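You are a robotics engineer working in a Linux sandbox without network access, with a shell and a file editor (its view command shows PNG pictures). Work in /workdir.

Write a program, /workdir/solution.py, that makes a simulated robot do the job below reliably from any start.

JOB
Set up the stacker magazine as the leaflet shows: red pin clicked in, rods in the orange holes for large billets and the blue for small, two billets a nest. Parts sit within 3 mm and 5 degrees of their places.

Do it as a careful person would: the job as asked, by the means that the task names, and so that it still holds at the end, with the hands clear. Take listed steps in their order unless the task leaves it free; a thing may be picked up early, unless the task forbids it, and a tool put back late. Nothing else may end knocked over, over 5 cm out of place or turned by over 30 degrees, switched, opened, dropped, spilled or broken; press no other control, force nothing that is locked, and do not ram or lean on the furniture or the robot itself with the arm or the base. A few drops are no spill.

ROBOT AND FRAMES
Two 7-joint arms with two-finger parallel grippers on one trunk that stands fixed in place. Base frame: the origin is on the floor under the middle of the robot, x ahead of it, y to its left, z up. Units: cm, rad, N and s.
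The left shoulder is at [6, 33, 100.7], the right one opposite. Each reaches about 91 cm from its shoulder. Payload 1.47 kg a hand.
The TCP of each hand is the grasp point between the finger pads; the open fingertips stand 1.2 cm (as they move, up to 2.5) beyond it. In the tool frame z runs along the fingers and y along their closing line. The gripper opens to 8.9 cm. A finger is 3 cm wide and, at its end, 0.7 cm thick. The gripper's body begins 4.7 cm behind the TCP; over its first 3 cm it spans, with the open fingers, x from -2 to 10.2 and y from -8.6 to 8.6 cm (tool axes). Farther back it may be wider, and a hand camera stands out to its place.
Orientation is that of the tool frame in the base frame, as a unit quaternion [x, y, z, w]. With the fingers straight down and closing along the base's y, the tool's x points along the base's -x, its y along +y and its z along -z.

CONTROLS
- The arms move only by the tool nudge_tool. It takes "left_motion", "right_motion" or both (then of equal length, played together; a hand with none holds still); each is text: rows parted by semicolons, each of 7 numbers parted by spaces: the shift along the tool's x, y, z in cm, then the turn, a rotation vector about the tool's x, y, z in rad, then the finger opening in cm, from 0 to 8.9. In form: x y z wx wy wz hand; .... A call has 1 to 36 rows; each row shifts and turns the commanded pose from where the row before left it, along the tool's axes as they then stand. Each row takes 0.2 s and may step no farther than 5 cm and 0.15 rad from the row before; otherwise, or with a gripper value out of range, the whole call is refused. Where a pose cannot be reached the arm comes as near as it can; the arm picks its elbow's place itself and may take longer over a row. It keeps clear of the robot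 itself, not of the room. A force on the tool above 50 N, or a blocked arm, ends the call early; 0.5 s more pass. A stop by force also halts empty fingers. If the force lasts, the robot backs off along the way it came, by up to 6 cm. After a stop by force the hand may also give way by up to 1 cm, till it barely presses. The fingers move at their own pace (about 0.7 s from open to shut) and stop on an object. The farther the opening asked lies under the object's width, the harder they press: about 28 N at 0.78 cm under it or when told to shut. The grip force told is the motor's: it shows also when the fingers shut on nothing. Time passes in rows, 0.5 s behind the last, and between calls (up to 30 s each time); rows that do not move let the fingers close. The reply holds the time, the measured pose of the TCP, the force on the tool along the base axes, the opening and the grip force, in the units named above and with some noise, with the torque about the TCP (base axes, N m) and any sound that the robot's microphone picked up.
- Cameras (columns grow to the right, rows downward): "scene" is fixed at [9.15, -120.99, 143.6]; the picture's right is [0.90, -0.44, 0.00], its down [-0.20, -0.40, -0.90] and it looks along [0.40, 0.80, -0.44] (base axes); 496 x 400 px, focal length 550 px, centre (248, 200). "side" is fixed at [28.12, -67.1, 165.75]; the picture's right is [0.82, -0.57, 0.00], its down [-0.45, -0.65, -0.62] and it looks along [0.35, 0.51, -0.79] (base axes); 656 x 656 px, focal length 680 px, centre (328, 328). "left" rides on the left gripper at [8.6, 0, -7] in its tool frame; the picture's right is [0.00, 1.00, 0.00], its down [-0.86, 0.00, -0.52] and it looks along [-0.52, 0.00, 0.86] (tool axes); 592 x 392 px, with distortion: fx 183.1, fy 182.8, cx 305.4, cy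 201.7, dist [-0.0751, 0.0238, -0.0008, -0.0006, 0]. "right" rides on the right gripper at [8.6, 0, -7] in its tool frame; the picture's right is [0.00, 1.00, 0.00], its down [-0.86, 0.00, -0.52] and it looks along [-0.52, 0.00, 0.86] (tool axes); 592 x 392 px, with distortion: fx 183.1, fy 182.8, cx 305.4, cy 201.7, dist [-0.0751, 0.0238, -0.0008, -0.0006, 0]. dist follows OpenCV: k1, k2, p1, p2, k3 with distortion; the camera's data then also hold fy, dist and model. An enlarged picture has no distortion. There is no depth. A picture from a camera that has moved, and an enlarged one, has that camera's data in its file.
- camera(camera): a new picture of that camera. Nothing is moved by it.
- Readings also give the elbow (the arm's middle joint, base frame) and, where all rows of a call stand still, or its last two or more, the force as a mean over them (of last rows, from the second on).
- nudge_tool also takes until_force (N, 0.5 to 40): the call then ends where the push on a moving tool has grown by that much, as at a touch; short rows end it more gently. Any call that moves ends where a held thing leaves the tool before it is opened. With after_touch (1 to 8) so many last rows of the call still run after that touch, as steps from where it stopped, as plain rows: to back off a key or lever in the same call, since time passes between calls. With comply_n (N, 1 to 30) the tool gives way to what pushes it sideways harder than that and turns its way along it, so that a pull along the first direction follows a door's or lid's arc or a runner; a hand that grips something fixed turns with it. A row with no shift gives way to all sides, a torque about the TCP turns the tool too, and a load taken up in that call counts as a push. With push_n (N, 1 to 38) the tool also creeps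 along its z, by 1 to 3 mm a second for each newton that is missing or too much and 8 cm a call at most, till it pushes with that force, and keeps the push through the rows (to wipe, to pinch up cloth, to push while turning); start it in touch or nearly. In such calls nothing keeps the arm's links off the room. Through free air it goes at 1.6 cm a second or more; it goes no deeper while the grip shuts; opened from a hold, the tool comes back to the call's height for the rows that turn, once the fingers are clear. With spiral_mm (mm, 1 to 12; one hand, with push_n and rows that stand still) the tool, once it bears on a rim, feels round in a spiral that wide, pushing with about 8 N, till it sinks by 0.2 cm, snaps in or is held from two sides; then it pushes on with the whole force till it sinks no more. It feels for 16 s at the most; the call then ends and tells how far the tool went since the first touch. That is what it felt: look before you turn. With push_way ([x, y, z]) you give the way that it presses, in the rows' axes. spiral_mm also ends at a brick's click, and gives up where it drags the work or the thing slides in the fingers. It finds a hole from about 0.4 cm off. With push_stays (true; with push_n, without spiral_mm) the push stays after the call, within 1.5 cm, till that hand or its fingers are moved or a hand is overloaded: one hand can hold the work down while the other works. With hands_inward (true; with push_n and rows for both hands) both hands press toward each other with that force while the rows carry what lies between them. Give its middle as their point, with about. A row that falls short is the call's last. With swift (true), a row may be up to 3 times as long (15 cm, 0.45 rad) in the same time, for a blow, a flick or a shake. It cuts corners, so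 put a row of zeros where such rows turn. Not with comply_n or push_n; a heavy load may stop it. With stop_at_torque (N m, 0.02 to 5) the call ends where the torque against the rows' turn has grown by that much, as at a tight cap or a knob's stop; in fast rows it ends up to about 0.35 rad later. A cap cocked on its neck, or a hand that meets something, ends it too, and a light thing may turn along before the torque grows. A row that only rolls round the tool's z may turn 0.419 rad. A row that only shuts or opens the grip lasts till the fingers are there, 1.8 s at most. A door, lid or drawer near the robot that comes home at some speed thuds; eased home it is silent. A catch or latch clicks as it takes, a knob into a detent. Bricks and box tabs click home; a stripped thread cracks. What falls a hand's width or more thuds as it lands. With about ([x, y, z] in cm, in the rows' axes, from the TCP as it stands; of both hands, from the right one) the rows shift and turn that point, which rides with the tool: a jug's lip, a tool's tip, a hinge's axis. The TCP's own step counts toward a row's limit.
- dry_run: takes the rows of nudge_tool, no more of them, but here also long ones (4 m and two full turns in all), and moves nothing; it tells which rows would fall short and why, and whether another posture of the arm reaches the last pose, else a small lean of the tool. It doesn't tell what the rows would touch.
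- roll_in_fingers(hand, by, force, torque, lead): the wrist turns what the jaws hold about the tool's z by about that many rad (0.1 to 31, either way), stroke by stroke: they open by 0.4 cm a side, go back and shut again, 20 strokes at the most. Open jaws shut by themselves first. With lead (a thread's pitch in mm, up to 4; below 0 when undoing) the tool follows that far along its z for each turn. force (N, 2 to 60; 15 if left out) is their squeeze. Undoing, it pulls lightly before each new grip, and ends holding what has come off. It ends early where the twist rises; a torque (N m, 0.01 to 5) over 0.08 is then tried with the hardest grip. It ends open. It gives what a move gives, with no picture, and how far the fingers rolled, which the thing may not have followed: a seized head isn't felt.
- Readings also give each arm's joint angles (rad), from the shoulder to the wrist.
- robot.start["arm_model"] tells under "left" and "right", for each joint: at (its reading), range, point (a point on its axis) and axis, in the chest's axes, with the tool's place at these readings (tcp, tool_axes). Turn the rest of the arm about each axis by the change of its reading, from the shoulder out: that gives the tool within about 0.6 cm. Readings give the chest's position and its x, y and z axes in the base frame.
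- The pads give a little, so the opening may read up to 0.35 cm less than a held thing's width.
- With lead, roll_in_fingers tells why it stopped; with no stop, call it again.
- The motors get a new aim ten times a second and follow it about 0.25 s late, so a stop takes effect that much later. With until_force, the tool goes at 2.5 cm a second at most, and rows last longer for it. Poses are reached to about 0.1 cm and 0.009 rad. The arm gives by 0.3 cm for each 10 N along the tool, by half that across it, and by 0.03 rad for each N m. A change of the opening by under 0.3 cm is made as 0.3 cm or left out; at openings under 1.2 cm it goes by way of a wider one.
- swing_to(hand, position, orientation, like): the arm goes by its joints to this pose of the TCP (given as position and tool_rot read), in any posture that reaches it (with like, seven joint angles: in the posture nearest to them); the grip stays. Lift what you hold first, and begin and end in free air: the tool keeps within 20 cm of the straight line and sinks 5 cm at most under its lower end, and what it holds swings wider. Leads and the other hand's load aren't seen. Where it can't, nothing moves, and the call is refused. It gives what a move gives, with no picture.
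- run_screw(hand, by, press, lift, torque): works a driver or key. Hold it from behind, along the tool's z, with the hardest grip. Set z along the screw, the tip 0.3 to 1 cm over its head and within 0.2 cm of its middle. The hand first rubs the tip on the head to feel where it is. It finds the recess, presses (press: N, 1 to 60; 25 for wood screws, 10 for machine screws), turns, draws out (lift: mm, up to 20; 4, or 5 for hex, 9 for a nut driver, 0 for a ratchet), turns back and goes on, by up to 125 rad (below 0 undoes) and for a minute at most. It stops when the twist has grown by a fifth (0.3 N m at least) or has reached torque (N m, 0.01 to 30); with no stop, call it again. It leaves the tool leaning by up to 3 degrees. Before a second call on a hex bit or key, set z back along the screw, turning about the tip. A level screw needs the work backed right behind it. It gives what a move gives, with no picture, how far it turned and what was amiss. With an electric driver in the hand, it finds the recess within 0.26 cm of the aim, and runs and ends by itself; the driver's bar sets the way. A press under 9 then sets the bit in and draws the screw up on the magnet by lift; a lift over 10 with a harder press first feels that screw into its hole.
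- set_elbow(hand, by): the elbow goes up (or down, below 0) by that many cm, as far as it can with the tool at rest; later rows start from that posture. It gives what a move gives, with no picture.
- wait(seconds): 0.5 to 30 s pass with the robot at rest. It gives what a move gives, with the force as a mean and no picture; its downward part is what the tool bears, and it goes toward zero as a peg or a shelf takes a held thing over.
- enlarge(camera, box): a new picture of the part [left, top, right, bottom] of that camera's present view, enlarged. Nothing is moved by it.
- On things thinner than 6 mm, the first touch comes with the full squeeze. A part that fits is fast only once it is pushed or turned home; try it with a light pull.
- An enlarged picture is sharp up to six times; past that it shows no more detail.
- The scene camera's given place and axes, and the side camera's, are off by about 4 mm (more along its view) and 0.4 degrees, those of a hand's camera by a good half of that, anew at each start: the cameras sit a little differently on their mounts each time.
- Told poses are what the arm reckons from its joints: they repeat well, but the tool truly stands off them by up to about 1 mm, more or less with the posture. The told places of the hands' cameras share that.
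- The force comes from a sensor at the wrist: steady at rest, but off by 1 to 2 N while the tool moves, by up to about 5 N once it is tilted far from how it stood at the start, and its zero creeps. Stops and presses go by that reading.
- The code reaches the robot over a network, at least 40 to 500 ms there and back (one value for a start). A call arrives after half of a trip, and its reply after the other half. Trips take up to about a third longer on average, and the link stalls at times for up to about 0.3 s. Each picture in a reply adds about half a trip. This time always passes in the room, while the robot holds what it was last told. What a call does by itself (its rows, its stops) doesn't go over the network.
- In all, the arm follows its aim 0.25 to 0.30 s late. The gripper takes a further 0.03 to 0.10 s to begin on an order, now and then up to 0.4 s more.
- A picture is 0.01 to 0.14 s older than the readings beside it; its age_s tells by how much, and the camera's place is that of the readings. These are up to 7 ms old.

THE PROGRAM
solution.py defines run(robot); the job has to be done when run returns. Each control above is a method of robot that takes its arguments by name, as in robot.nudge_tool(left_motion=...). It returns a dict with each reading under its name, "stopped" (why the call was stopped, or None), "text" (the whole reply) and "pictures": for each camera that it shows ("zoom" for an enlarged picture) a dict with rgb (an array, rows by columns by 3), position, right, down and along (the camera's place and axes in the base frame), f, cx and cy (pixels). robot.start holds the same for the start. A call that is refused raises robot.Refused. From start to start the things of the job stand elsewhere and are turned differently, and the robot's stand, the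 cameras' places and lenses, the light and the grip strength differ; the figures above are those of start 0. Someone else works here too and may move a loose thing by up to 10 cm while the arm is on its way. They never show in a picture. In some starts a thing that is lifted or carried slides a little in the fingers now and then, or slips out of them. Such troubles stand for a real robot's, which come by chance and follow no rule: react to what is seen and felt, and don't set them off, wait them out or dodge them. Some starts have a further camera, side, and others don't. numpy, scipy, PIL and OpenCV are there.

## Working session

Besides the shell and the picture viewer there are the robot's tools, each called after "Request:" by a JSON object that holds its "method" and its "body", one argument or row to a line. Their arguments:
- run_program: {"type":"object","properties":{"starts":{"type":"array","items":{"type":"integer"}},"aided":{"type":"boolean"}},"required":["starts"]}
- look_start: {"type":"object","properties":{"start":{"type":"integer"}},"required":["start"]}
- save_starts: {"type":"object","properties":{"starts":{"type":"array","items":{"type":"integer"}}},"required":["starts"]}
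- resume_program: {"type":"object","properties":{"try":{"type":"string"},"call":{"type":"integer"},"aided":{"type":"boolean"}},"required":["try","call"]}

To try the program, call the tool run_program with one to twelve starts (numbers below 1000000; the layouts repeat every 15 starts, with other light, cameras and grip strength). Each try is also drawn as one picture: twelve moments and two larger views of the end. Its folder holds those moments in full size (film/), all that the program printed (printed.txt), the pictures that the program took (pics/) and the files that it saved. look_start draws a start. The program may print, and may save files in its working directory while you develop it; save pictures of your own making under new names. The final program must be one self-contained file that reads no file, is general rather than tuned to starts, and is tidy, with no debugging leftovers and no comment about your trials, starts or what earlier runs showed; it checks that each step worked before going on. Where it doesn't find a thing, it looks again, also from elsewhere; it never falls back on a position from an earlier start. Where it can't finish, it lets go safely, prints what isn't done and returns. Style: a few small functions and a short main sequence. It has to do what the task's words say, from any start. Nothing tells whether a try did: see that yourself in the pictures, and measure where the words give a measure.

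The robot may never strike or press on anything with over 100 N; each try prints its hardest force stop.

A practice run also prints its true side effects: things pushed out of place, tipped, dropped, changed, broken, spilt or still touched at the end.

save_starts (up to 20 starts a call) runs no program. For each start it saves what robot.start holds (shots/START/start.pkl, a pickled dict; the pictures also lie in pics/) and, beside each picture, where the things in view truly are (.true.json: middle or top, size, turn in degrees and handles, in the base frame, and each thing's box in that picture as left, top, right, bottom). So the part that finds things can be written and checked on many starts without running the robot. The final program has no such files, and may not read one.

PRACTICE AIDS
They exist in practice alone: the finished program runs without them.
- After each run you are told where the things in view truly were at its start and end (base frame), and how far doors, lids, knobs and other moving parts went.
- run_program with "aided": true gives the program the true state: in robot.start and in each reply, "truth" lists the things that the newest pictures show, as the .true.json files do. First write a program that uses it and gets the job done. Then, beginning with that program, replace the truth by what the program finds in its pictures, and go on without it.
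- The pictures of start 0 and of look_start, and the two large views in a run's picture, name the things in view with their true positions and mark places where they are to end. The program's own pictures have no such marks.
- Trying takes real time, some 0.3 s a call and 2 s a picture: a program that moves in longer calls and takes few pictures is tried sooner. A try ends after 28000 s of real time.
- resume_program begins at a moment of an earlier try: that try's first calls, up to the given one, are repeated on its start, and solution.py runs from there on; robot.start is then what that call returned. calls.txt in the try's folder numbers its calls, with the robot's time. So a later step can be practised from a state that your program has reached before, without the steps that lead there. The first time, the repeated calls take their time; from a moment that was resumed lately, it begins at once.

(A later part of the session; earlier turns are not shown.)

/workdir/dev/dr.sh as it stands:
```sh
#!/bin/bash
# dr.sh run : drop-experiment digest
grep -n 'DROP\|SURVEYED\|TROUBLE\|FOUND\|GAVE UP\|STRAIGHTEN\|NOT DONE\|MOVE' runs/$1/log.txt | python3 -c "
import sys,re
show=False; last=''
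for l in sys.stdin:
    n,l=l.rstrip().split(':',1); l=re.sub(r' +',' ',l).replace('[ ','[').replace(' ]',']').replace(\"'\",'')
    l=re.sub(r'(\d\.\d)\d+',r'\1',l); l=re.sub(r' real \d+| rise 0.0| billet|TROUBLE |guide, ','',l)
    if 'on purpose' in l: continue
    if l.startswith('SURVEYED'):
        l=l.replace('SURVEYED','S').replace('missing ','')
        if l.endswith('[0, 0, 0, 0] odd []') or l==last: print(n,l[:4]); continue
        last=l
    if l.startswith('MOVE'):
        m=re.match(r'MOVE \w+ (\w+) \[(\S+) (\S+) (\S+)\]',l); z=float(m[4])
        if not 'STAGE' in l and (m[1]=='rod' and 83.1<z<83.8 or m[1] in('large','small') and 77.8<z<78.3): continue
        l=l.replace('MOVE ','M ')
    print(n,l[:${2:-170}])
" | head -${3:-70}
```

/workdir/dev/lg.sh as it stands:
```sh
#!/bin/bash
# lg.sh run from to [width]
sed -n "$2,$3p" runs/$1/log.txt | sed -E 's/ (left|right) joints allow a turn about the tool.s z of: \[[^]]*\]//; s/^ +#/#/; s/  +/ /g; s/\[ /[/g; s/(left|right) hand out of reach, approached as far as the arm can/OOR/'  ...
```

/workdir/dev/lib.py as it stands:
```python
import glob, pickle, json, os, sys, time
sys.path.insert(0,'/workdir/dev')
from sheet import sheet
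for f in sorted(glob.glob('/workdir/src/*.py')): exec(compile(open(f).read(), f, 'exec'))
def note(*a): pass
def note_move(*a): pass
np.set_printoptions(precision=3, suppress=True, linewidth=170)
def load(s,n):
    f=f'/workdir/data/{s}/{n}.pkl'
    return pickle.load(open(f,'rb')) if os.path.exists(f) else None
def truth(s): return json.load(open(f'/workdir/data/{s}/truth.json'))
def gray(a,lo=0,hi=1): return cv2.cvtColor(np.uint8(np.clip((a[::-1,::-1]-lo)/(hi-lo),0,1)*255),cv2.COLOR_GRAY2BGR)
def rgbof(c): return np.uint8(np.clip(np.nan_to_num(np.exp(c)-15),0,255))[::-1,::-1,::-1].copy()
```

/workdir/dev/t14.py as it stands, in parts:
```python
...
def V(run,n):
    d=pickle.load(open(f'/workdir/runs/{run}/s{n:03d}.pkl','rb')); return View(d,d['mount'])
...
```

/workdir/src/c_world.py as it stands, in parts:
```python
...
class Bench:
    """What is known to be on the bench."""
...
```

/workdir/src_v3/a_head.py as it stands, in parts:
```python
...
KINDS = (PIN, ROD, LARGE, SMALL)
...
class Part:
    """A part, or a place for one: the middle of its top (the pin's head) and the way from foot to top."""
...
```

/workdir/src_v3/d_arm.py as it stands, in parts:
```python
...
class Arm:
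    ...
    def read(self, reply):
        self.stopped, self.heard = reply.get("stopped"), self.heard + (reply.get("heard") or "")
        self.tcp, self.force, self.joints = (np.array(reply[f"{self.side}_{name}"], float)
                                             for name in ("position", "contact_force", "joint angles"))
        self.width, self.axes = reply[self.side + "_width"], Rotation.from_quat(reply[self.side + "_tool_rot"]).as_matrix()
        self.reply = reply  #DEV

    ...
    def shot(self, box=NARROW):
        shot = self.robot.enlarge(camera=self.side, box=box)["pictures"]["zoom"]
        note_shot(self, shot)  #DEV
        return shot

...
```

```bash
cd /workdir; cat > dev/droop.py <<'E'
import sys,re,math,numpy as np
rows=[]
for run in sys.argv[1:]:
    L=open(f'runs/{run}/log.txt').read().split('\n')
    def P(l):
        m=re.search(r'\[([^\]]*)\] y(\S+) t(\S+) w(\S+)/(\S+) F \[([^\]]*)\]',l); h=re.search(r'HELD \[([^\]]*)\] tilt (\d+)',l)
        return m and (np.array(m[1].split(),float),float(m[3]),float(m[4]),float(m[5]),np.array(m[6].split(),float),h and np.array(h[1].split(),float),h and int(h[2]))
    for i in range(1,len(L)-1):
        a,b,c=P(L[i-1]),P(L[i]),P(L[i+1])
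        if a and b and c and a[3]>2 and b[3]==0.3 and b[6]==90:
            t=math.radians(b[1]); low=b[0][2]-2.53*math.cos(t)-1.5*abs(math.sin(t)); floor=min((74,76.5,77.2),key=lambda f:abs(f+.3-low))
            along=b[5][0]*math.cos(t)+b[5][2]*math.sin(t)-(2.53*math.sin(t)-1.5*np.sign(t)*math.cos(t))
            rows.append((b[1],low-floor,floor,along,b[2],b[4][2],c[6],c[2],run[-2:],i))
for r in sorted(rows,key=lambda r:r[:2]): print('t%.0f low %.2f floor %.0f com-corner %.1f w%.2f Fz%.0f -> tilt %s w%.2f  %s:%d'%r)
E
python dev/droop.py 024_start6{0,1,2,3,4,6} 023_start52
```

```text
t-26 low 0.29 floor 74 com-corner -4.2 w1.15 Fz0 -> tilt 90 w1.15  61:426
t-25 low 0.18 floor 74 com-corner -4.3 w1.20 Fz1 -> tilt 85 w1.20  64:729
t-25 low 0.21 floor 77 com-corner -4.3 w1.21 Fz-0 -> tilt 90 w1.15  60:451
t-25 low 0.21 floor 74 com-corner -4.2 w1.16 Fz1 -> tilt 90 w1.16  64:1148
t-25 low 0.25 floor 77 com-corner -2.5 w1.20 Fz2 -> tilt 88 w1.20  62:1311
t-25 low 0.27 floor 77 com-corner -4.3 w1.15 Fz0 -> tilt 90 w1.15  60:689
t-25 low 0.28 floor 77 com-corner -4.2 w1.15 Fz0 -> tilt 90 w1.15  66:347
t-25 low 0.29 floor 74 com-corner -4.2 w1.15 Fz0 -> tilt 90 w1.15  61:472
t-25 low 0.29 floor 74 com-corner -4.1 w1.15 Fz1 -> tilt 90 w1.15  61:1228
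t-25 low 0.30 floor 77 com-corner -2.4 w1.21 Fz1 -> tilt 87 w1.21  60:589
t-25 low 0.30 floor 77 com-corner -2.3 w1.20 Fz3 -> tilt 90 w1.20  64:214
t-25 low 0.32 floor 77 com-corner -4.2 w1.15 Fz-0 -> tilt 90 w1.15  61:768
t-25 low 0.33 floor 77 com-corner -4.1 w1.21 Fz0 -> tilt 109 w1.21  63:949
t-25 low 0.35 floor 74 com-corner -4.3 w1.17 Fz0 -> tilt 90 w1.17  63:727
t-25 low 0.36 floor 77 com-corner -4.0 w1.21 Fz1 -> tilt 93 w1.21  63:1074
t-25 low 0.37 floor 77 com-corner -4.1 w1.19 Fz2 -> tilt 78 w1.15  61:606
t-25 low 0.37 floor 74 com-corner -4.0 w1.21 Fz1 -> tilt 90 w1.21  63:1237
t-25 low 0.38 floor 77 com-corner -4.2 w1.21 Fz0 -> tilt 85 w1.21  63:585
t-25 low 0.39 floor 77 com-corner -4.2 w1.28 Fz2 -> tilt 50 w1.21  63:314
t-25 low 0.41 floor 77 com-corner -4.2 w1.23 Fz3 -> tilt None w0.35  63:1023
t-25 low 0.43 floor 77 com-corner -4.3 w1.21 Fz2 -> tilt 88 w1.21  63:382
t-25 low 0.44 floor 77 com-corner -2.4 w1.15 Fz2 -> tilt 117 w1.12  61:931
t-15 low 0.12 floor 74 com-corner -2.9 w1.17 Fz0 -> tilt 90 w1.17  62:1764
t-15 low 0.13 floor 74 com-corner -2.7 w1.20 Fz0 -> tilt 90 w1.20  64:480
t-15 low 0.23 floor 77 com-corner -4.5 w1.20 Fz0 -> tilt 90 w1.20  64:568
t-15 low 0.24 floor 76 com-corner -4.7 w1.20 Fz1 -> tilt 90 w1.20  62:1173
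t-15 low 0.25 floor 74 com-corner -4.4 w1.19 Fz1 -> tilt 90 w1.19  66:1383
t-15 low 0.26 floor 74 com-corner -3.1 w1.21 Fz0 -> tilt 90 w1.21  60:729
t-15 low 0.28 floor 74 com-corner -4.4 w1.15 Fz0 -> tilt 90 w1.15  66:627
t-15 low 0.31 floor 74 com-corner -4.5 w1.15 Fz-0 -> tilt 90 w1.15  61:1118
t-15 low 0.37 floor 74 com-corner -4.4 w1.20 Fz2 -> tilt 90 w1.20  52:315
t-15 low 0.38 floor 74 com-corner -2.7 w1.21 Fz1 -> tilt 90 w1.21  60:814
t-15 low 0.41 floor 74 com-corner -4.5 w1.15 Fz2 -> tilt 71 w1.12  61:527
t5 low 0.28 floor 74 com-corner 1.3 w1.15 Fz0 -> tilt 88 w1.15  61:355
t5 low 0.30 floor 76 com-corner 4.7 w1.20 Fz0 -> tilt 88 w1.20  52:298
t5 low 0.32 floor 77 com-corner 4.7 w1.21 Fz1 -> tilt 90 w1.17  63:1224
t5 low 0.36 floor 76 com-corner 5.0 w1.21 Fz1 -> tilt 90 w1.21  63:711
t5 low 0.37 floor 74 com-corner 1.4 w1.33 Fz2 -> tilt None w0.32  61:287
t30 low 0.30 floor 74 com-corner 4.1 w1.19 Fz-1 -> tilt 104 w1.19  61:1103
t30 low 0.37 floor 77 com-corner -0.8 w1.15 Fz-1 -> tilt None w0.32  61:995
t30 low 0.37 floor 77 com-corner 3.9 w1.28 Fz2 -> tilt 21 w1.21  63:521
t45 low 0.27 floor 77 com-corner -3.3 w1.19 Fz1 -> tilt 90 w1.19  66:554
```

```bash
cd /workdir; bash dev/dr.sh 024_start66 130 400 | awk -F' ' '$1>660 && $1<900' | head -24; bash dev/dr.sh 024_start66 130 400 | awk -F' ' '$1>1925 && $1<1980'; bash dev/lg.sh 024_start61 1588 1602 200 | grep -v shot; sed -n '1055,1069p' runs/024_start60/log.txt | grep stock
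```

```text
699 FOUND rod 0.7 [68.8 9.7 81.7] b0 e90
701 S 12 [0, 0, 0, 0] odd [([68.0, 24.8, 78.9], b-1, 8), ([72.1, 24.8, 78.9], b-1, 8), ([75.5, 18.1, 74.6], b227, 90)]
706 M left rod [69.8 9.3 86.2] y45 t30 w 1.2 -> [73.7 -5.2 84.2] y8 t30 cost 2.9
715 the fingers missed a rod
756 FOUND rod 0.7 [68.8 9.7 81.7] b0 e90
758 S 12
763 M left rod [69.6 9.4 86.2] y-112 t40 w 1.2 -> [73.7 -5.2 84.2] y0 t40 cost 2.8
768 a rod has been moved
809 FOUND rod 0.7 [68.8 9.8 81.7] b0 e90
811 S 12
816 a rod is not where it was
856 FOUND rod 0.7 [68.8 9.7 81.7] b0 e90
858 S 12
862 M left rod [69.7 9.3 86.2] y45 t30 w 1.2 -> [73.7 -5.2 84.2] y8 t30 cost 7.2
871 the fingers missed a rod
1935 DROP small at [85.6 -26.1 90.9]
1976 S 12 [0, 0, 0, 1] odd [([76.0, -12.5, 77.8], b-61, 90), ([75.5, 18.1, 74.6], b227, 90), (large, [71.8, 8.7, 83.7], b96, 90)]
1977 GAVE UP no small is in reach
MOVE right large billet [55.06 -19.04 78.08] y15 t40 w 5.2 -> [71.99 3.02 81.28] y45 t40 rise 3.8 cost 16.84 real 4577
#1203 t2425 r [54.38 -19.23 82.47] y15 t40 w7.42/7.4 F [2. -1. -1.] {'until_force': 8} E-32
 circle [55.06 -19.04 78.08] off [-0.06 -0.01] r 2.569 of 2.60 score 0.90 share 1.00 True
#1205 t2428 r [54.35 -19.26 78.38] y15 t40 w7.42/7.4 F [2. -0. -1.] {'until_force': 6} E-32
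#1206 t2429 r [54.34 -19.24 78.37] y15 t40 w5.15/4.3 F [2. -1. -1.] E-32 HELD [-0.93 0.05 2.31] tilt 0
#1207 t2431 r [54.36 -19.25 91.05] y15 t40 w5.15/4.3 F [2. -0. -3.] E-31 HELD [-0.93 0.04 2.29] tilt 0
TROUBLE the right arm found no way: it found no way there; nothing moved
#1209 t2437 r [54.34 -19.27 78.41] y15 t40 w5.15/4.3 F [2. -0. -3.] {'until_force': 6} E-32 HELD [-0.95 0.02 2.35] tilt 0
#1210 t2438 r [54.36 -19.26 78.44] y15 t40 w6.05/6.1 F [2. -1. -1.] E-32
#1211 t2439 r [54.27 -19.34 91.15] y15 t40 w6.05/6.1 F [2. -1. -1.] E-31
#1212 t2441 r [54.31 -19.3 94.71] y15 t40 w6.05/6.1 F [2. -1. -1.] E-31
#1213 t2442 r [62.01 -22.47 106.65] y0 t30 w6.05/6.1 F [2. -1. -1.] {'swing': 0.02} E-32
#1214 t2444 r [62.03 -22.45 106.66] y0 t30 w8.89/8.9 F [2. -0. -1.] E-32
stock large billet 0 0.95 0.95 0.94
stock small billet 1 0.94
stock small billet 0 0.94 0.88 0.88 0.88 0.88 0.88 0.88 0.88 0.88 0.82 0.68 0.61 0.60 0.59
```

```bash
cd /workdir; grep -n -A7 STRAIGHTEN runs/024_start63/log.txt | sed -E "s/ +/ /g; s/\{'swing': [0-9.]+\}/sw/" | cut -c1-150 | head -20; grep -c STRAIGHTEN runs/024_start6*/log.txt; sed -n '690,700p' runs/024_start66/log.txt | grep stock;  sed -n '1965,1976p' runs/024_start66/log.txt | grep stock; python - <<'E'
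import pickle,glob
for f in sorted(glob.glob('runs/024_start66/s1*.pkl'),key=lambda f:int(f.split('/s')[-1][:-4]))[-24:]:
    d=pickle.load(open(f,'rb')); print(f[-8:-4],d['tcp'].round(),[(t['centre'],t['tilt']) for t in d['truth'] or [] if 'small' in t['name']],end='; ')
E
```

```text
752:STRAIGHTEN [73.48 19.56 83.51] [72.47 19.35 83.51]
753- #560 t1115 l [72.23 20.09 91.03] y-31 t31 w4.73/4.7 F [-0. 1. 1.] sw E31
754- #561 t1117 l [71.83 20.17 91.09] y-52 t30 w4.73/4.7 F [-0. 0. 0.] sw E33
755- #562 t1120 l [71.83 20.21 85.3 ] y-52 t30 w4.20/4.2 F [-0. 0. 1.] {'until_force': 4} E33
756- #563 t1121 l [71.85 20.22 85.29] y-52 t30 w1.41/1.4 F [-0. 0. 1.] E33
757- #564 t1122 l [71.85 20.23 85.29] y-52 t30 w4.20/4.2 F [-0. 0. 0.] E33
758- #565 t1124 l [71.86 20.18 91.11] y-52 t30 w4.20/4.2 F [-0. 0. 0.] E33
759- #566 shot left
--
1315:STRAIGHTEN [67.22 24.86 83.51] [67.87 23.95 83.51]
1316- #983 t1996 l [66.73 24.18 91.11] y7 t34 w8.89/8.9 F [1. 1. 2.] sw E31
1317- #984 t1998 l [67.04 23.43 91.14] y32 t30 w8.89/8.9 F [1. 1. 2.] sw E28
1318- #985 t2001 l [67.02 23.43 85.23] y32 t30 w4.25/4.2 F [1. 1. 2.] {'until_force': 4} E27
1319- #986 t2002 l [67.02 23.43 85.24] y32 t30 w1.43/1.4 F [1. 1. 2.] E27
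1320- #987 t2004 l [67.02 23.43 85.24] y32 t30 w4.25/4.2 F [1. 1. 2.] E27
1321- #988 t2005 l [67.02 23.42 91.15] y32 t30 w4.25/4.2 F [1. 1. 2.] E28
1322- #989 shot left
runs/024_start60/log.txt:0
runs/024_start61/log.txt:0
runs/024_start62/log.txt:0
runs/024_start63/log.txt:2
runs/024_start64/log.txt:0
runs/024_start66/log.txt:3
stock rod 1 0.89 0.89 0.87 0.86 0.83 0.83
stock large billet 0 0.95 0.95 0.95 0.95
stock small billet 0 0.95 0.93
stock rod 0 0.89 0.89 0.87 0.86 0.86 0.83 0.83 0.83 0.83 0.83 0.83 0.83 0.83 0.83
stock large billet 0 0.95
stock small billet 1 0.78
stock small billet 1 0.83 0.78 0.73 0.68 0.61 0.60 0.60 0.60 0.60 0.60 0.59 0.59 0.58 0.58
1404 [ 88. -31.  82.] [([72.1, -3.8, 79.2], 0)]; 1413 [ 62. -17. 107.] [([72.1, -3.8, 79.2], 0)]; 1415 [ 66. -44. 107.] [([72.1, -3.8, 79.2], 0)]; 1419 [ 62.  11. 107.] [([72.1, -3.8, 79.2], 0)]; 1421 [ 66.  36. 107.] [([72.1, -3.8, 79.2], 0)]; 1423 [ 54.  21. 107.] [([72.1, -3.8, 79.2], 0)]; 1425 [ 54.  39. 107.] [([72.1, -3.8, 79.2], 0)]; 1428 [ 54. -27. 107.] [([72.1, -3.8, 79.2], 0)]; 1430 [ 54. -45. 107.] [([72.1, -3.8, 79.2], 0)]; 1432 [ 69. -24. 107.] [([72.1, -3.8, 79.2], 0)]; 1434 [ 70. -37. 107.] [([72.1, -3.8, 79.2], 0)]; 1438 [ 69.  17. 107.] [([72.1, -3.8, 79.2], 0)]; 1440 [ 70.  30. 107.] [([72.1, -3.8, 79.2], 0)]; 1443 [ 71. -29.  91.] [([72.1, -3.8, 79.2], 0)]; 1445 [ 71. -30.  83.] [([72.1, -3.8, 79.2], 0)]; 1453 [ 62. -18. 107.] [([72.1, -3.8, 79.2], 0)]; 1455 [ 66. -43. 107.] [([72.1, -3.8, 79.2], 0)]; 1459 [ 62.  11. 107.] [([72.1, -3.8, 79.2], 0)]; 1461 [ 66.  36. 107.] [([72.1, -3.8, 79.2], 0)]; 1464 [ 71. -30.  91.] [([72.1, -3.8, 79.2], 0)]; 1466 [ 71. -30.  83.] [([72.1, -3.8, 79.2], 0)]; 1472 [ 72. -15.  91.] [([72.1, -3.8, 79.2], 0)]; 1477 [ 72. -15.  91.] [([72.1, -3.8, 79.2], 0)]; 1484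 [72.  8. 91.] [([72.1, -3.8, 79.2], 0)]; 
```

```bash
cd /workdir; sed -n '759,761p;1322,1324p' runs/024_start63/log.txt | cut -c1-150; cat > dev/t18.py <<'E'
exec(open('/workdir/dev/t14.py').read().split("if __name__")[0])
def at(run,n):
    """bench and views of the survey that ended at call n"""
    d=pickle.load(open(f'runs/{run}/b{n:03d}.pkl','rb')); K={k.name:k for k in KINDS}
    b=Bench(d['plate']); b.rack,b.leaflet=d['rack'],d['leaflet']; b.placed=[Part(K[k],t,a) for k,t,a in d['placed']]
    ns=sorted(int(f.split('/s')[-1][:-4]) for f in glob.glob(f'runs/{run}/s*.pkl')); vs=[]
    for k in [k for k in ns if k<=n][::-1][:12]:
        v=V(run,k)
        if v.shot['tcp'][2]<105: break
        vs.append(v)
    return b,vs[::-1],d['truth']
if __name__=='__main__':
    b,vs,T=at('024_start66',1440)
    im=[cv2.resize(vs[i].shot['rgb'][...,::-1],(600,398)) for i in (0,1,8,9)]
    cv2.imwrite('tmp/o.png',np.vstack([np.hstack(im[:2]),np.hstack(im[2:])]))
E
python dev/t18.py; ls runs/024_start66/b*.pkl | tr '\n' ' ' | sed 's/runs.024_start66.//g'
```

```text
      #566 shot left
   circle [72.47 19.35 83.51] off [-0.14  0.02] r 0.603 of 0.60 score 0.95 share 1.00 True
MOVE left rod [72.33 19.36 83.51] y-7 t30 w 1.2 -> [ 70.29 -10.35  84.31] y0 t30 rise 0.0 cost -4.67  real 2095
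      #989 shot left
   circle [67.87 23.95 83.51] off [ 0.04 -0.02] r 0.595 of 0.60 score 0.93 share 1.00 True
MOVE left rod [67.92 23.93 83.51] y-7 t50 w 1.2 -> [ 72.11 -23.39  84.31] y-30 t50 rise 0.0 cost -3.09  real 3834
b048.pkl b087.pkl b1127.pkl b1176.pkl b1205.pkl b1229.pkl b1324.pkl b1352.pkl b1389.pkl b1399.pkl b1440.pkl b1461.pkl b170.pkl b249.pkl b306.pkl b342.pkl b399.pkl b454.pkl b513.pkl b554.pkl b591.pkl b624.pkl b664.pkl b705.pkl b737.pkl b770.pkl b811.pkl b847.pkl b889.pkl b930.pkl b954.pkl b993.pkl bench.pkl 
```

View /workdir/tmp/o.png

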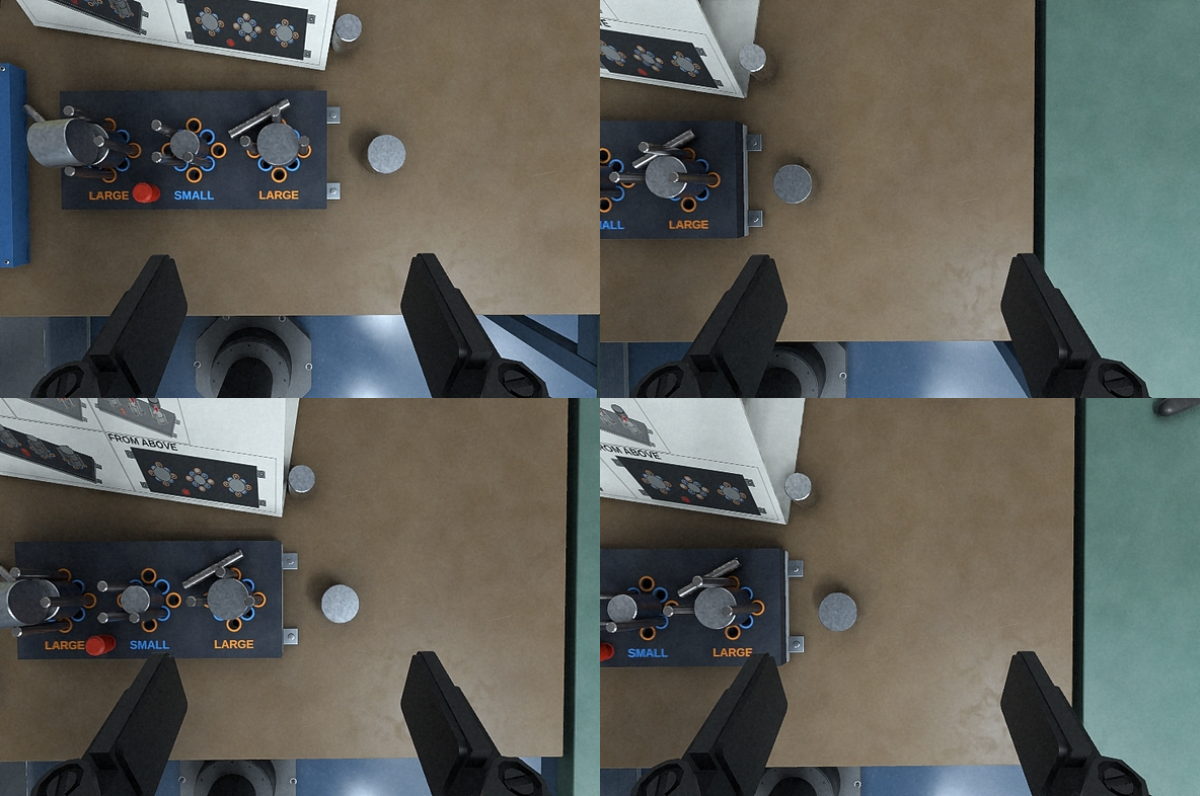

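```bash
cd /workdir && ls && wc -l src/*.py && cat src/a_head.py src/b_vision.py
```

```text
data
dev
pics
runs
shots
solution.py
src
src_v1
src_v2
src_v3
start0
tmp
  109 src/a_head.py
  204 src/b_vision.py
  131 src/c_world.py
  163 src/d_arm.py
  208 src/e_plan.py
  167 src/f_find.py
  279 src/g_act.py
 1261 total
"""Sets up the stacker magazine: the red pin, four guide rods a nest, then two layers of billets."""
import math
from contextlib import suppress
from dataclasses import dataclass, replace
from functools import cache
from itertools import product

import cv2
import numpy as np
from scipy.ndimage import median_filter
from scipy.optimize import least_squares
from scipy.spatial.transform import Rotation

DEG = math.pi / 180
UP = np.array([0.0, 0.0, 1.0])

# Sizes of the fixtures in cm; points on them are counted from their middles.
PLATE_SIZE, RACK_SIZE = (16.0, 35.9, 3.2), (28.0, 14.3, 2.5)
NESTS = np.array([(0, 11.5), (0, 0), (0, -11.5)])
ORANGE = 3.335 * np.array([(1, 0), (0, 1), (0, -1), (-1, 0)])
BLUE = 2.535 * math.sqrt(0.5) * np.array([(1, 1), (1, -1), (-1, 1), (-1, -1)])
RINGS = [(nest + hole, warmth) for nest in NESTS for holes, warmth in ((ORANGE, 1), (BLUE, -1)) for hole in holes]
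RED_HOLE, LABEL = (-5.8, 5.75), (-6.1, 0.0)
TABS = [(x, y) for x in (-5.0, 5.0) for y in (-19.2, 19.2)]
RACK_HOLES = [(4.6 * i, 4.6 * j) for i in (-1.5, -0.5, 0.5, 1.5) for j in (-1, 0, 1)]
SPARE_HOLE = (-11.6, 0.0)
HOLE_DEPTH, RACK_DEPTH, PIN_SHAFT, WALL = 2.0, 2.1, 1.8, 67.0
# The pin's head, collar and shaft: paint (1 red, 2 grey) and outline as (distance from the head's end, radius).
PIN_OUTLINE = [(1, [(0, 0.95), (0.3, 1.2), (1.75, 1.2), (2.0, 1.0)]), (1, [(2.0, 0.85), (2.8, 0.85)]),
               (2, [(2.8, 0.5), (4.6, 0.5)])]


@dataclass(frozen=True)
class Kind:
    """A sort of round part. Its grips, best first, are (distance of the pads from its top, its width there)."""
    name: str
    count: int
    radius: float
    length: float
    grips: tuple


PIN = Kind("pin", 1, 1.2, 4.6, ((0.3, 2.4), (-0.25, 2.4), (1.2, 2.4), (5.0, 1.0)))
ROD = Kind("rod", 12, 0.6, 9.0, ((1.1, 1.2), (2.8, 1.2), (4.5, 1.2)))
LARGE = Kind("large billet", 4, 2.6, 4.0, ((0.5, 5.2), (2.0, 5.2)))
SMALL = Kind("small billet", 2, 1.8, 4.0, ((0.3, 3.6), (2.0, 3.6)))
KINDS = (PIN, ROD, LARGE, SMALL)


@dataclass(eq=False)
class Part:
    """A part, or a place for one: the middle of its top (the pin's head) and the way from foot to top."""
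    kind: Kind
    top: np.ndarray
    axis: np.ndarray

    @property
    def lying(self):
        return abs(self.axis[2]) < 0.98

    @property
    def true(self):
        """Whether it stands upright or lies level, so that its slope is known exactly."""
        return abs(self.axis[2]) in (0, 1)

    @property
    def middle(self):
        return self.top - self.axis * self.kind.length / 2

    @property
    def bearing(self):
        return math.atan2(self.axis[1], self.axis[0])

    @property
    def half_height(self):
        return abs(self.axis[2]) * self.kind.length / 2 + math.hypot(*self.axis[:2]) * self.kind.radius

    def flipped(self):
        return Part(self.kind, self.top - self.axis * self.kind.length, -self.axis)


class Trouble(Exception):
    """A step that did not work."""


def heading(yaw):
    return np.stack([np.cos(yaw), np.sin(yaw), np.zeros_like(yaw)], -1)


def unit(vectors):
    return vectors / np.linalg.norm(vectors, axis=-1, keepdims=True)


def turned(points, yaw):
    return np.asarray(points) @ [[math.cos(yaw), math.sin(yaw)], [-math.sin(yaw), math.cos(yaw)]]


def on(pose, point, height=0.0):
    """The place in the base frame of a point on a fixture whose top has the pose (x, y, z, yaw)."""
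    return np.append(pose[:2] + turned(point, pose[3]), pose[2] + height)


def at_height(place, height):
    return np.append(place[:2], height)


def apart(a, b):
    return math.dist(a[:2], b[:2])


# ---------------------------------------------------------------- seeing

class View:
    """A hand camera's picture, with the camera's place corrected by its mounting error."""

    def __init__(self, shot, mount):
        axes = np.column_stack([shot["right"], shot["down"], shot["along"]])
        self.shot, self.image = shot, np.log(shot["rgb"].astype(np.float32) + 15)
        self.origin = shot["position"] + axes @ mount[:3]
        self.axes = axes @ Rotation.from_rotvec(mount[3:]).as_matrix()

    def pixels(self, points):
        local = (points - self.origin) @ self.axes
        return self.shot["f"] * local[..., :2] / np.maximum(local[..., 2:], 0.1) + (self.shot["cx"], self.shot["cy"])

    def towards(self, points, height):
        """Where the lines of sight to some places pass that height."""
        rays = points - self.origin
        return self.origin + rays * (height - self.origin[2]) / rays[..., 2:]

    def colours(self, points):
        """Logarithms of red, green and blue at a 2-D array of places; NaN outside the picture."""
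        pixels = self.pixels(points).astype(np.float32)
        return cv2.remap(self.image, pixels, None, cv2.INTER_LINEAR, borderValue=(math.nan,) * 3)


def grid(centre, half, step):
    """Places on a level rectangle round the centre, x along the rows and y along the columns."""
    xs, ys = (np.arange(-round(h / step), round(h / step) + 1) * step for h in np.broadcast_to(half, 2))
    return centre + np.stack(np.meshgrid(xs, ys, [0.0], indexing="ij"), -1)[:, :, 0]


def shifted(image, cells):
    """The image moved so that each cell holds what lay so many cells from it."""
    move = np.float32([[1, 0, -cells[1]], [0, 1, -cells[0]]])
    return cv2.warpAffine(image, move, image.shape[1::-1])


def widened(score, cells):
    """A map whose peaks are wider by so many cells, yet still highest in their middles."""
    return cv2.GaussianBlur(cv2.dilate(score, None, iterations=cells), (0, 0), 1)


def peak(score):
    return np.unravel_index(np.argmax(score), score.shape)


def peaks(score, places, least, spacing):
    """The peaks of a map that are so high and so far apart at least, best first, as (score, cell)."""
    found = []
    while score.max() > least:
        found.append((score.max(), peak(score)))
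        score = score * (np.linalg.norm(places - places[peak(score)], axis=-1) > spacing)
    return found


def tones(colours):
    """Brightness and two hues, weighted so that edges of hue count as much as edges of shade."""
    return colours @ np.float32([[0.33, 1.5, 1], [0.33, 0, -1], [0.33, -1.5, 0]])


def ring_map(view, places, step):
    """How well a painted ring fits at each place: up to 1 for an orange one, down to -1 for a blue one."""
    warmth = np.nan_to_num(np.exp(view.colours(places)) @ np.float32([1, 0, -1]))
    radius = np.linalg.norm(grid(0, 1.25, step), axis=-1)
    ring, disc = np.exp(-((radius - 0.89) / 0.17) ** 2), (radius < 1.26) / np.sum(radius < 1.26)
    kernel = disc * (ring - np.sum(ring * disc))
    spread = cv2.filter2D(warmth ** 2, -1, disc) - cv2.filter2D(warmth, -1, disc) ** 2
    return cv2.filter2D(warmth, -1, kernel) / np.sqrt((np.abs(spread) + 50) * np.sum(kernel * ring))


def edge_maps(view, places, step, count=12):
    """For each of some directions, how surely an edge faces that way at each place (0 to 1)."""
    image = cv2.GaussianBlur(tones(view.colours(places)), (0, 0), 0.8)
    gx, gy = np.nan_to_num(np.gradient(image, step, axis=(0, 1)))
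    xx, xy, yy = (np.sum(a * b, -1) for a, b in ((gx, gx), (gx, gy), (gy, gy)))
    floor = (0.035 / step) ** 2
    for angle in np.arange(count) * math.pi / count:
        facing = (xx - yy) * math.cos(2 * angle) + 2 * xy * math.sin(2 * angle)
        yield angle, np.maximum(facing / (xx + yy + floor), 0) ** 2


def circle_map(view, places, step, radius):
    """The share of a level circle round each place that runs along an edge."""
    return np.mean([shifted(edges, side * radius / step * heading(angle))
                    for angle, edges in edge_maps(view, places, step) for side in (1, -1)], 0)


def best_pose_of(pattern, places, step):
    """Where a pattern of (point, map) collects the most from its maps: that score and the pose."""
    pattern = [(point, widened(score, 1)) for point, score in pattern]
    found = []
    for yaw in np.arange(-20, 21, 2) * DEG:
        score = np.mean([shifted(score, turned(point, yaw) / step) for point, score in pattern], 0)
        found.append((score.max(), np.append(places[peak(score)], yaw)))
    return max(found, key=lambda item: item[0])


def fit_circle(view, centre, radius):
    """Fits a level circle to the edge near the given one: centre, radius and the share that lies on the edge."""
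    ways = heading(np.arange(60) * 6 * DEG)
    terms = np.column_stack([ways[:, :2], np.ones(len(ways))])
    for reach in (0.3, 0.2):
        offsets = np.arange(-reach, reach, 0.01)
        profile = tones(view.colours(centre + (radius + offsets)[:, None] * ways[:, None]))
        slope = np.gradient(cv2.GaussianBlur(profile, (0, 0), 2.5, sigmaY=0.7), 0.01, axis=1)
        strength = np.nan_to_num(np.linalg.norm(slope, axis=-1))
        edge, clear = offsets[strength.argmax(1)], strength.max(1) > 0.3
        fit = least_squares(lambda p: (terms @ p - edge) * clear, np.zeros(3), loss="cauchy", f_scale=0.03)
        centre, radius = centre + (*fit.x[:2], 0), radius + fit.x[2]
    return centre, radius, np.mean(clear & (np.abs(fit.fun) < 0.07))


def find_circle(view, guess, radius, reach):
    """The middle of a level disc of that radius within reach of the guess, or None."""
    step = 0.03 + radius / 40
    places = grid(guess, reach + radius + 0.2, step)
    score = circle_map(view, places, step, radius) * (np.linalg.norm(places - guess, axis=-1) <= reach)
    centre, seen_radius, share = fit_circle(view, places[peak(score)], radius)
    good = score.max() > 0.3 and share > 0.55 and -0.04 - radius / 25 < seen_radius - radius < 0.13
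    note('   circle', guess, 'off', (centre - guess)[:2], 'r %.3f of %.2f score %.2f share %.2f' % (seen_radius, radius, score.max(), share), good)  #DEV
    return centre if good else None


def outline_scores(view, kind, ends):
    """How clearly cylinders, each given by two ends, stand out in grey from what is round them; NaN if out of view."""
    middle, axis = ends.mean(1, keepdims=True), unit(np.diff(ends, axis=1))
    sight = unit(middle - view.origin)
    side = unit(np.cross(axis, sight))
    lengthways = np.cross(sight, side)
    bulge = np.cross(axis, side) * np.sign(np.sum(axis * sight, -1, keepdims=True))
    spine = middle + axis * kind.length * np.linspace(-0.43, 0.43, 8)[:, None]
    rim = axis * kind.length / 2 + kind.radius * heading(np.radians([55, 90, 125]))[:, :2] @ np.hstack([side, bulge])
    border = np.hstack([spine + kind.radius * side, spine - kind.radius * side, middle + rim, middle - rim])
    outward = np.repeat(np.hstack([side, -side, lengthways, -lengthways]), [8, 8, 3, 3], 1)
    outer, inner, core = (tones(view.colours(border + depth * outward)) for depth in (0.17, -0.17, -0.5))
    contrast, tint = np.sum((outer - inner) ** 2, -1), np.sum(core[..., 1:] ** 2, -1)
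    shares = np.add.reduceat(contrast / (contrast + 0.02) / (1 + 16 * tint ** 2), [0, 8, 16, 19], 1) / [8, 8, 3, 3]
    return np.prod(shares ** [0.35, 0.35, 0.15, 0.15], 1)


def best_ends(views, kind, trials):
    """Of some pairs of ends, the one whose four clearest views bear it out best: that score and the pair."""
    scores = np.sort(np.nan_to_num([outline_scores(view, kind, trials) for view in views]), 0)[-4:].mean(0)
    return scores.max(), trials[scores.argmax()]


def fit_ends(views, kind, ends, freedom):
    """Shifts the ends of a cylinder, by less and less and as freely as given for each axis, for the best fit."""
    shifts = np.random.default_rng(0).normal(size=(6, 500, 2, 3)) * np.linspace(0, 1, 500)[:, None, None] * freedom
    for size, shift in zip(np.geomspace(0.4, 0.06, len(shifts)), shifts):
        score, ends = best_ends(views, kind, ends + size * shift)
    return score, ends


def bars_in(view, kind, height):
    """The ends of what looks like lying cylinders in a view: pairs of parallel edges of the right length."""
    step, half = 0.12 + kind.radius / 20, kind.length / 2
    places, near, scores = grid(at_height(view.origin, height), (26, 40), step), grid(0, half + 2, step), []
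    for angle, edges in edge_maps(view, places, step, 36):
        along, across = np.abs(near @ heading(angle + 90 * DEG)), near @ heading(angle)
        line = np.exp(-(across / step) ** 2) * np.sign(half - along) * (along < half + 2)
        side = cv2.filter2D(edges, -1, line / line[line > 0].sum())
        scores.append(np.minimum(*(shifted(side, way * kind.radius / step * heading(angle)) for way in (1, -1))))
    for _, cell in peaks(np.max(scores, 0), places, 0.25, 1.5)[:15]:
        axis = heading((np.argmax([score[cell] for score in scores]) * 5 + 90) * DEG)
        yield places[cell] + np.outer((-half, half), axis)


def ring_sightings(view, plate):
    """The plate's rings that this view shows clearly, as (point on the plate, where it is seen)."""
    found = []
    for point, warmth in RINGS:
        places = grid(on(plate, point), 2.7, 0.03)
        score = warmth * ring_map(view, places, 0.03)[40:-40, 40:-40]
        if score.max() > 0.75:
            found.append((point, places[40:-40, 40:-40][peak(score)]))
    return found


def plate_drift(view, plate, place):
    """How far from their reckoned places the view shows the rings round a place."""
    drifts = [at - on(plate, point) for point, at in ring_sightings(view, plate) if apart(at, place) < 16]
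    return np.median(drifts, 0) if len(drifts) > 2 else np.zeros(3)


def calibrate(shots, mount, plate):
    """Fits a camera's mounting error and the plate's pose to the rings in some of its pictures."""
    sightings = [(shot, ring_sightings(View(shot, mount), plate)) for shot in shots]
    sightings = [(shot, [point for point, _ in found], View(shot, mount).pixels(np.array([at for _, at in found])))
                 for shot, found in sightings if len(found) > 5]
    if len(sightings) < 3:
        raise Trouble("too few of the plate's rings were seen")

    def misfit(p):
        errors = [View(shot, p[:6]).pixels(np.array([on(p[6:], point) for point in points])) - pixels
                  for shot, points, pixels in sightings]
        return np.concatenate([*map(np.ravel, errors), p[:3] / 0.3, p[3:6] / 0.005])

    fit = least_squares(misfit, np.concatenate([mount, plate]), loss="soft_l1", f_scale=0.7)
    note('calibrate', fit.x, [len(s[1]) for s in sightings], np.sqrt(np.mean(fit.fun[:-6]**2)))  #DEV
    return fit.x[:6], fit.x[6:]
```

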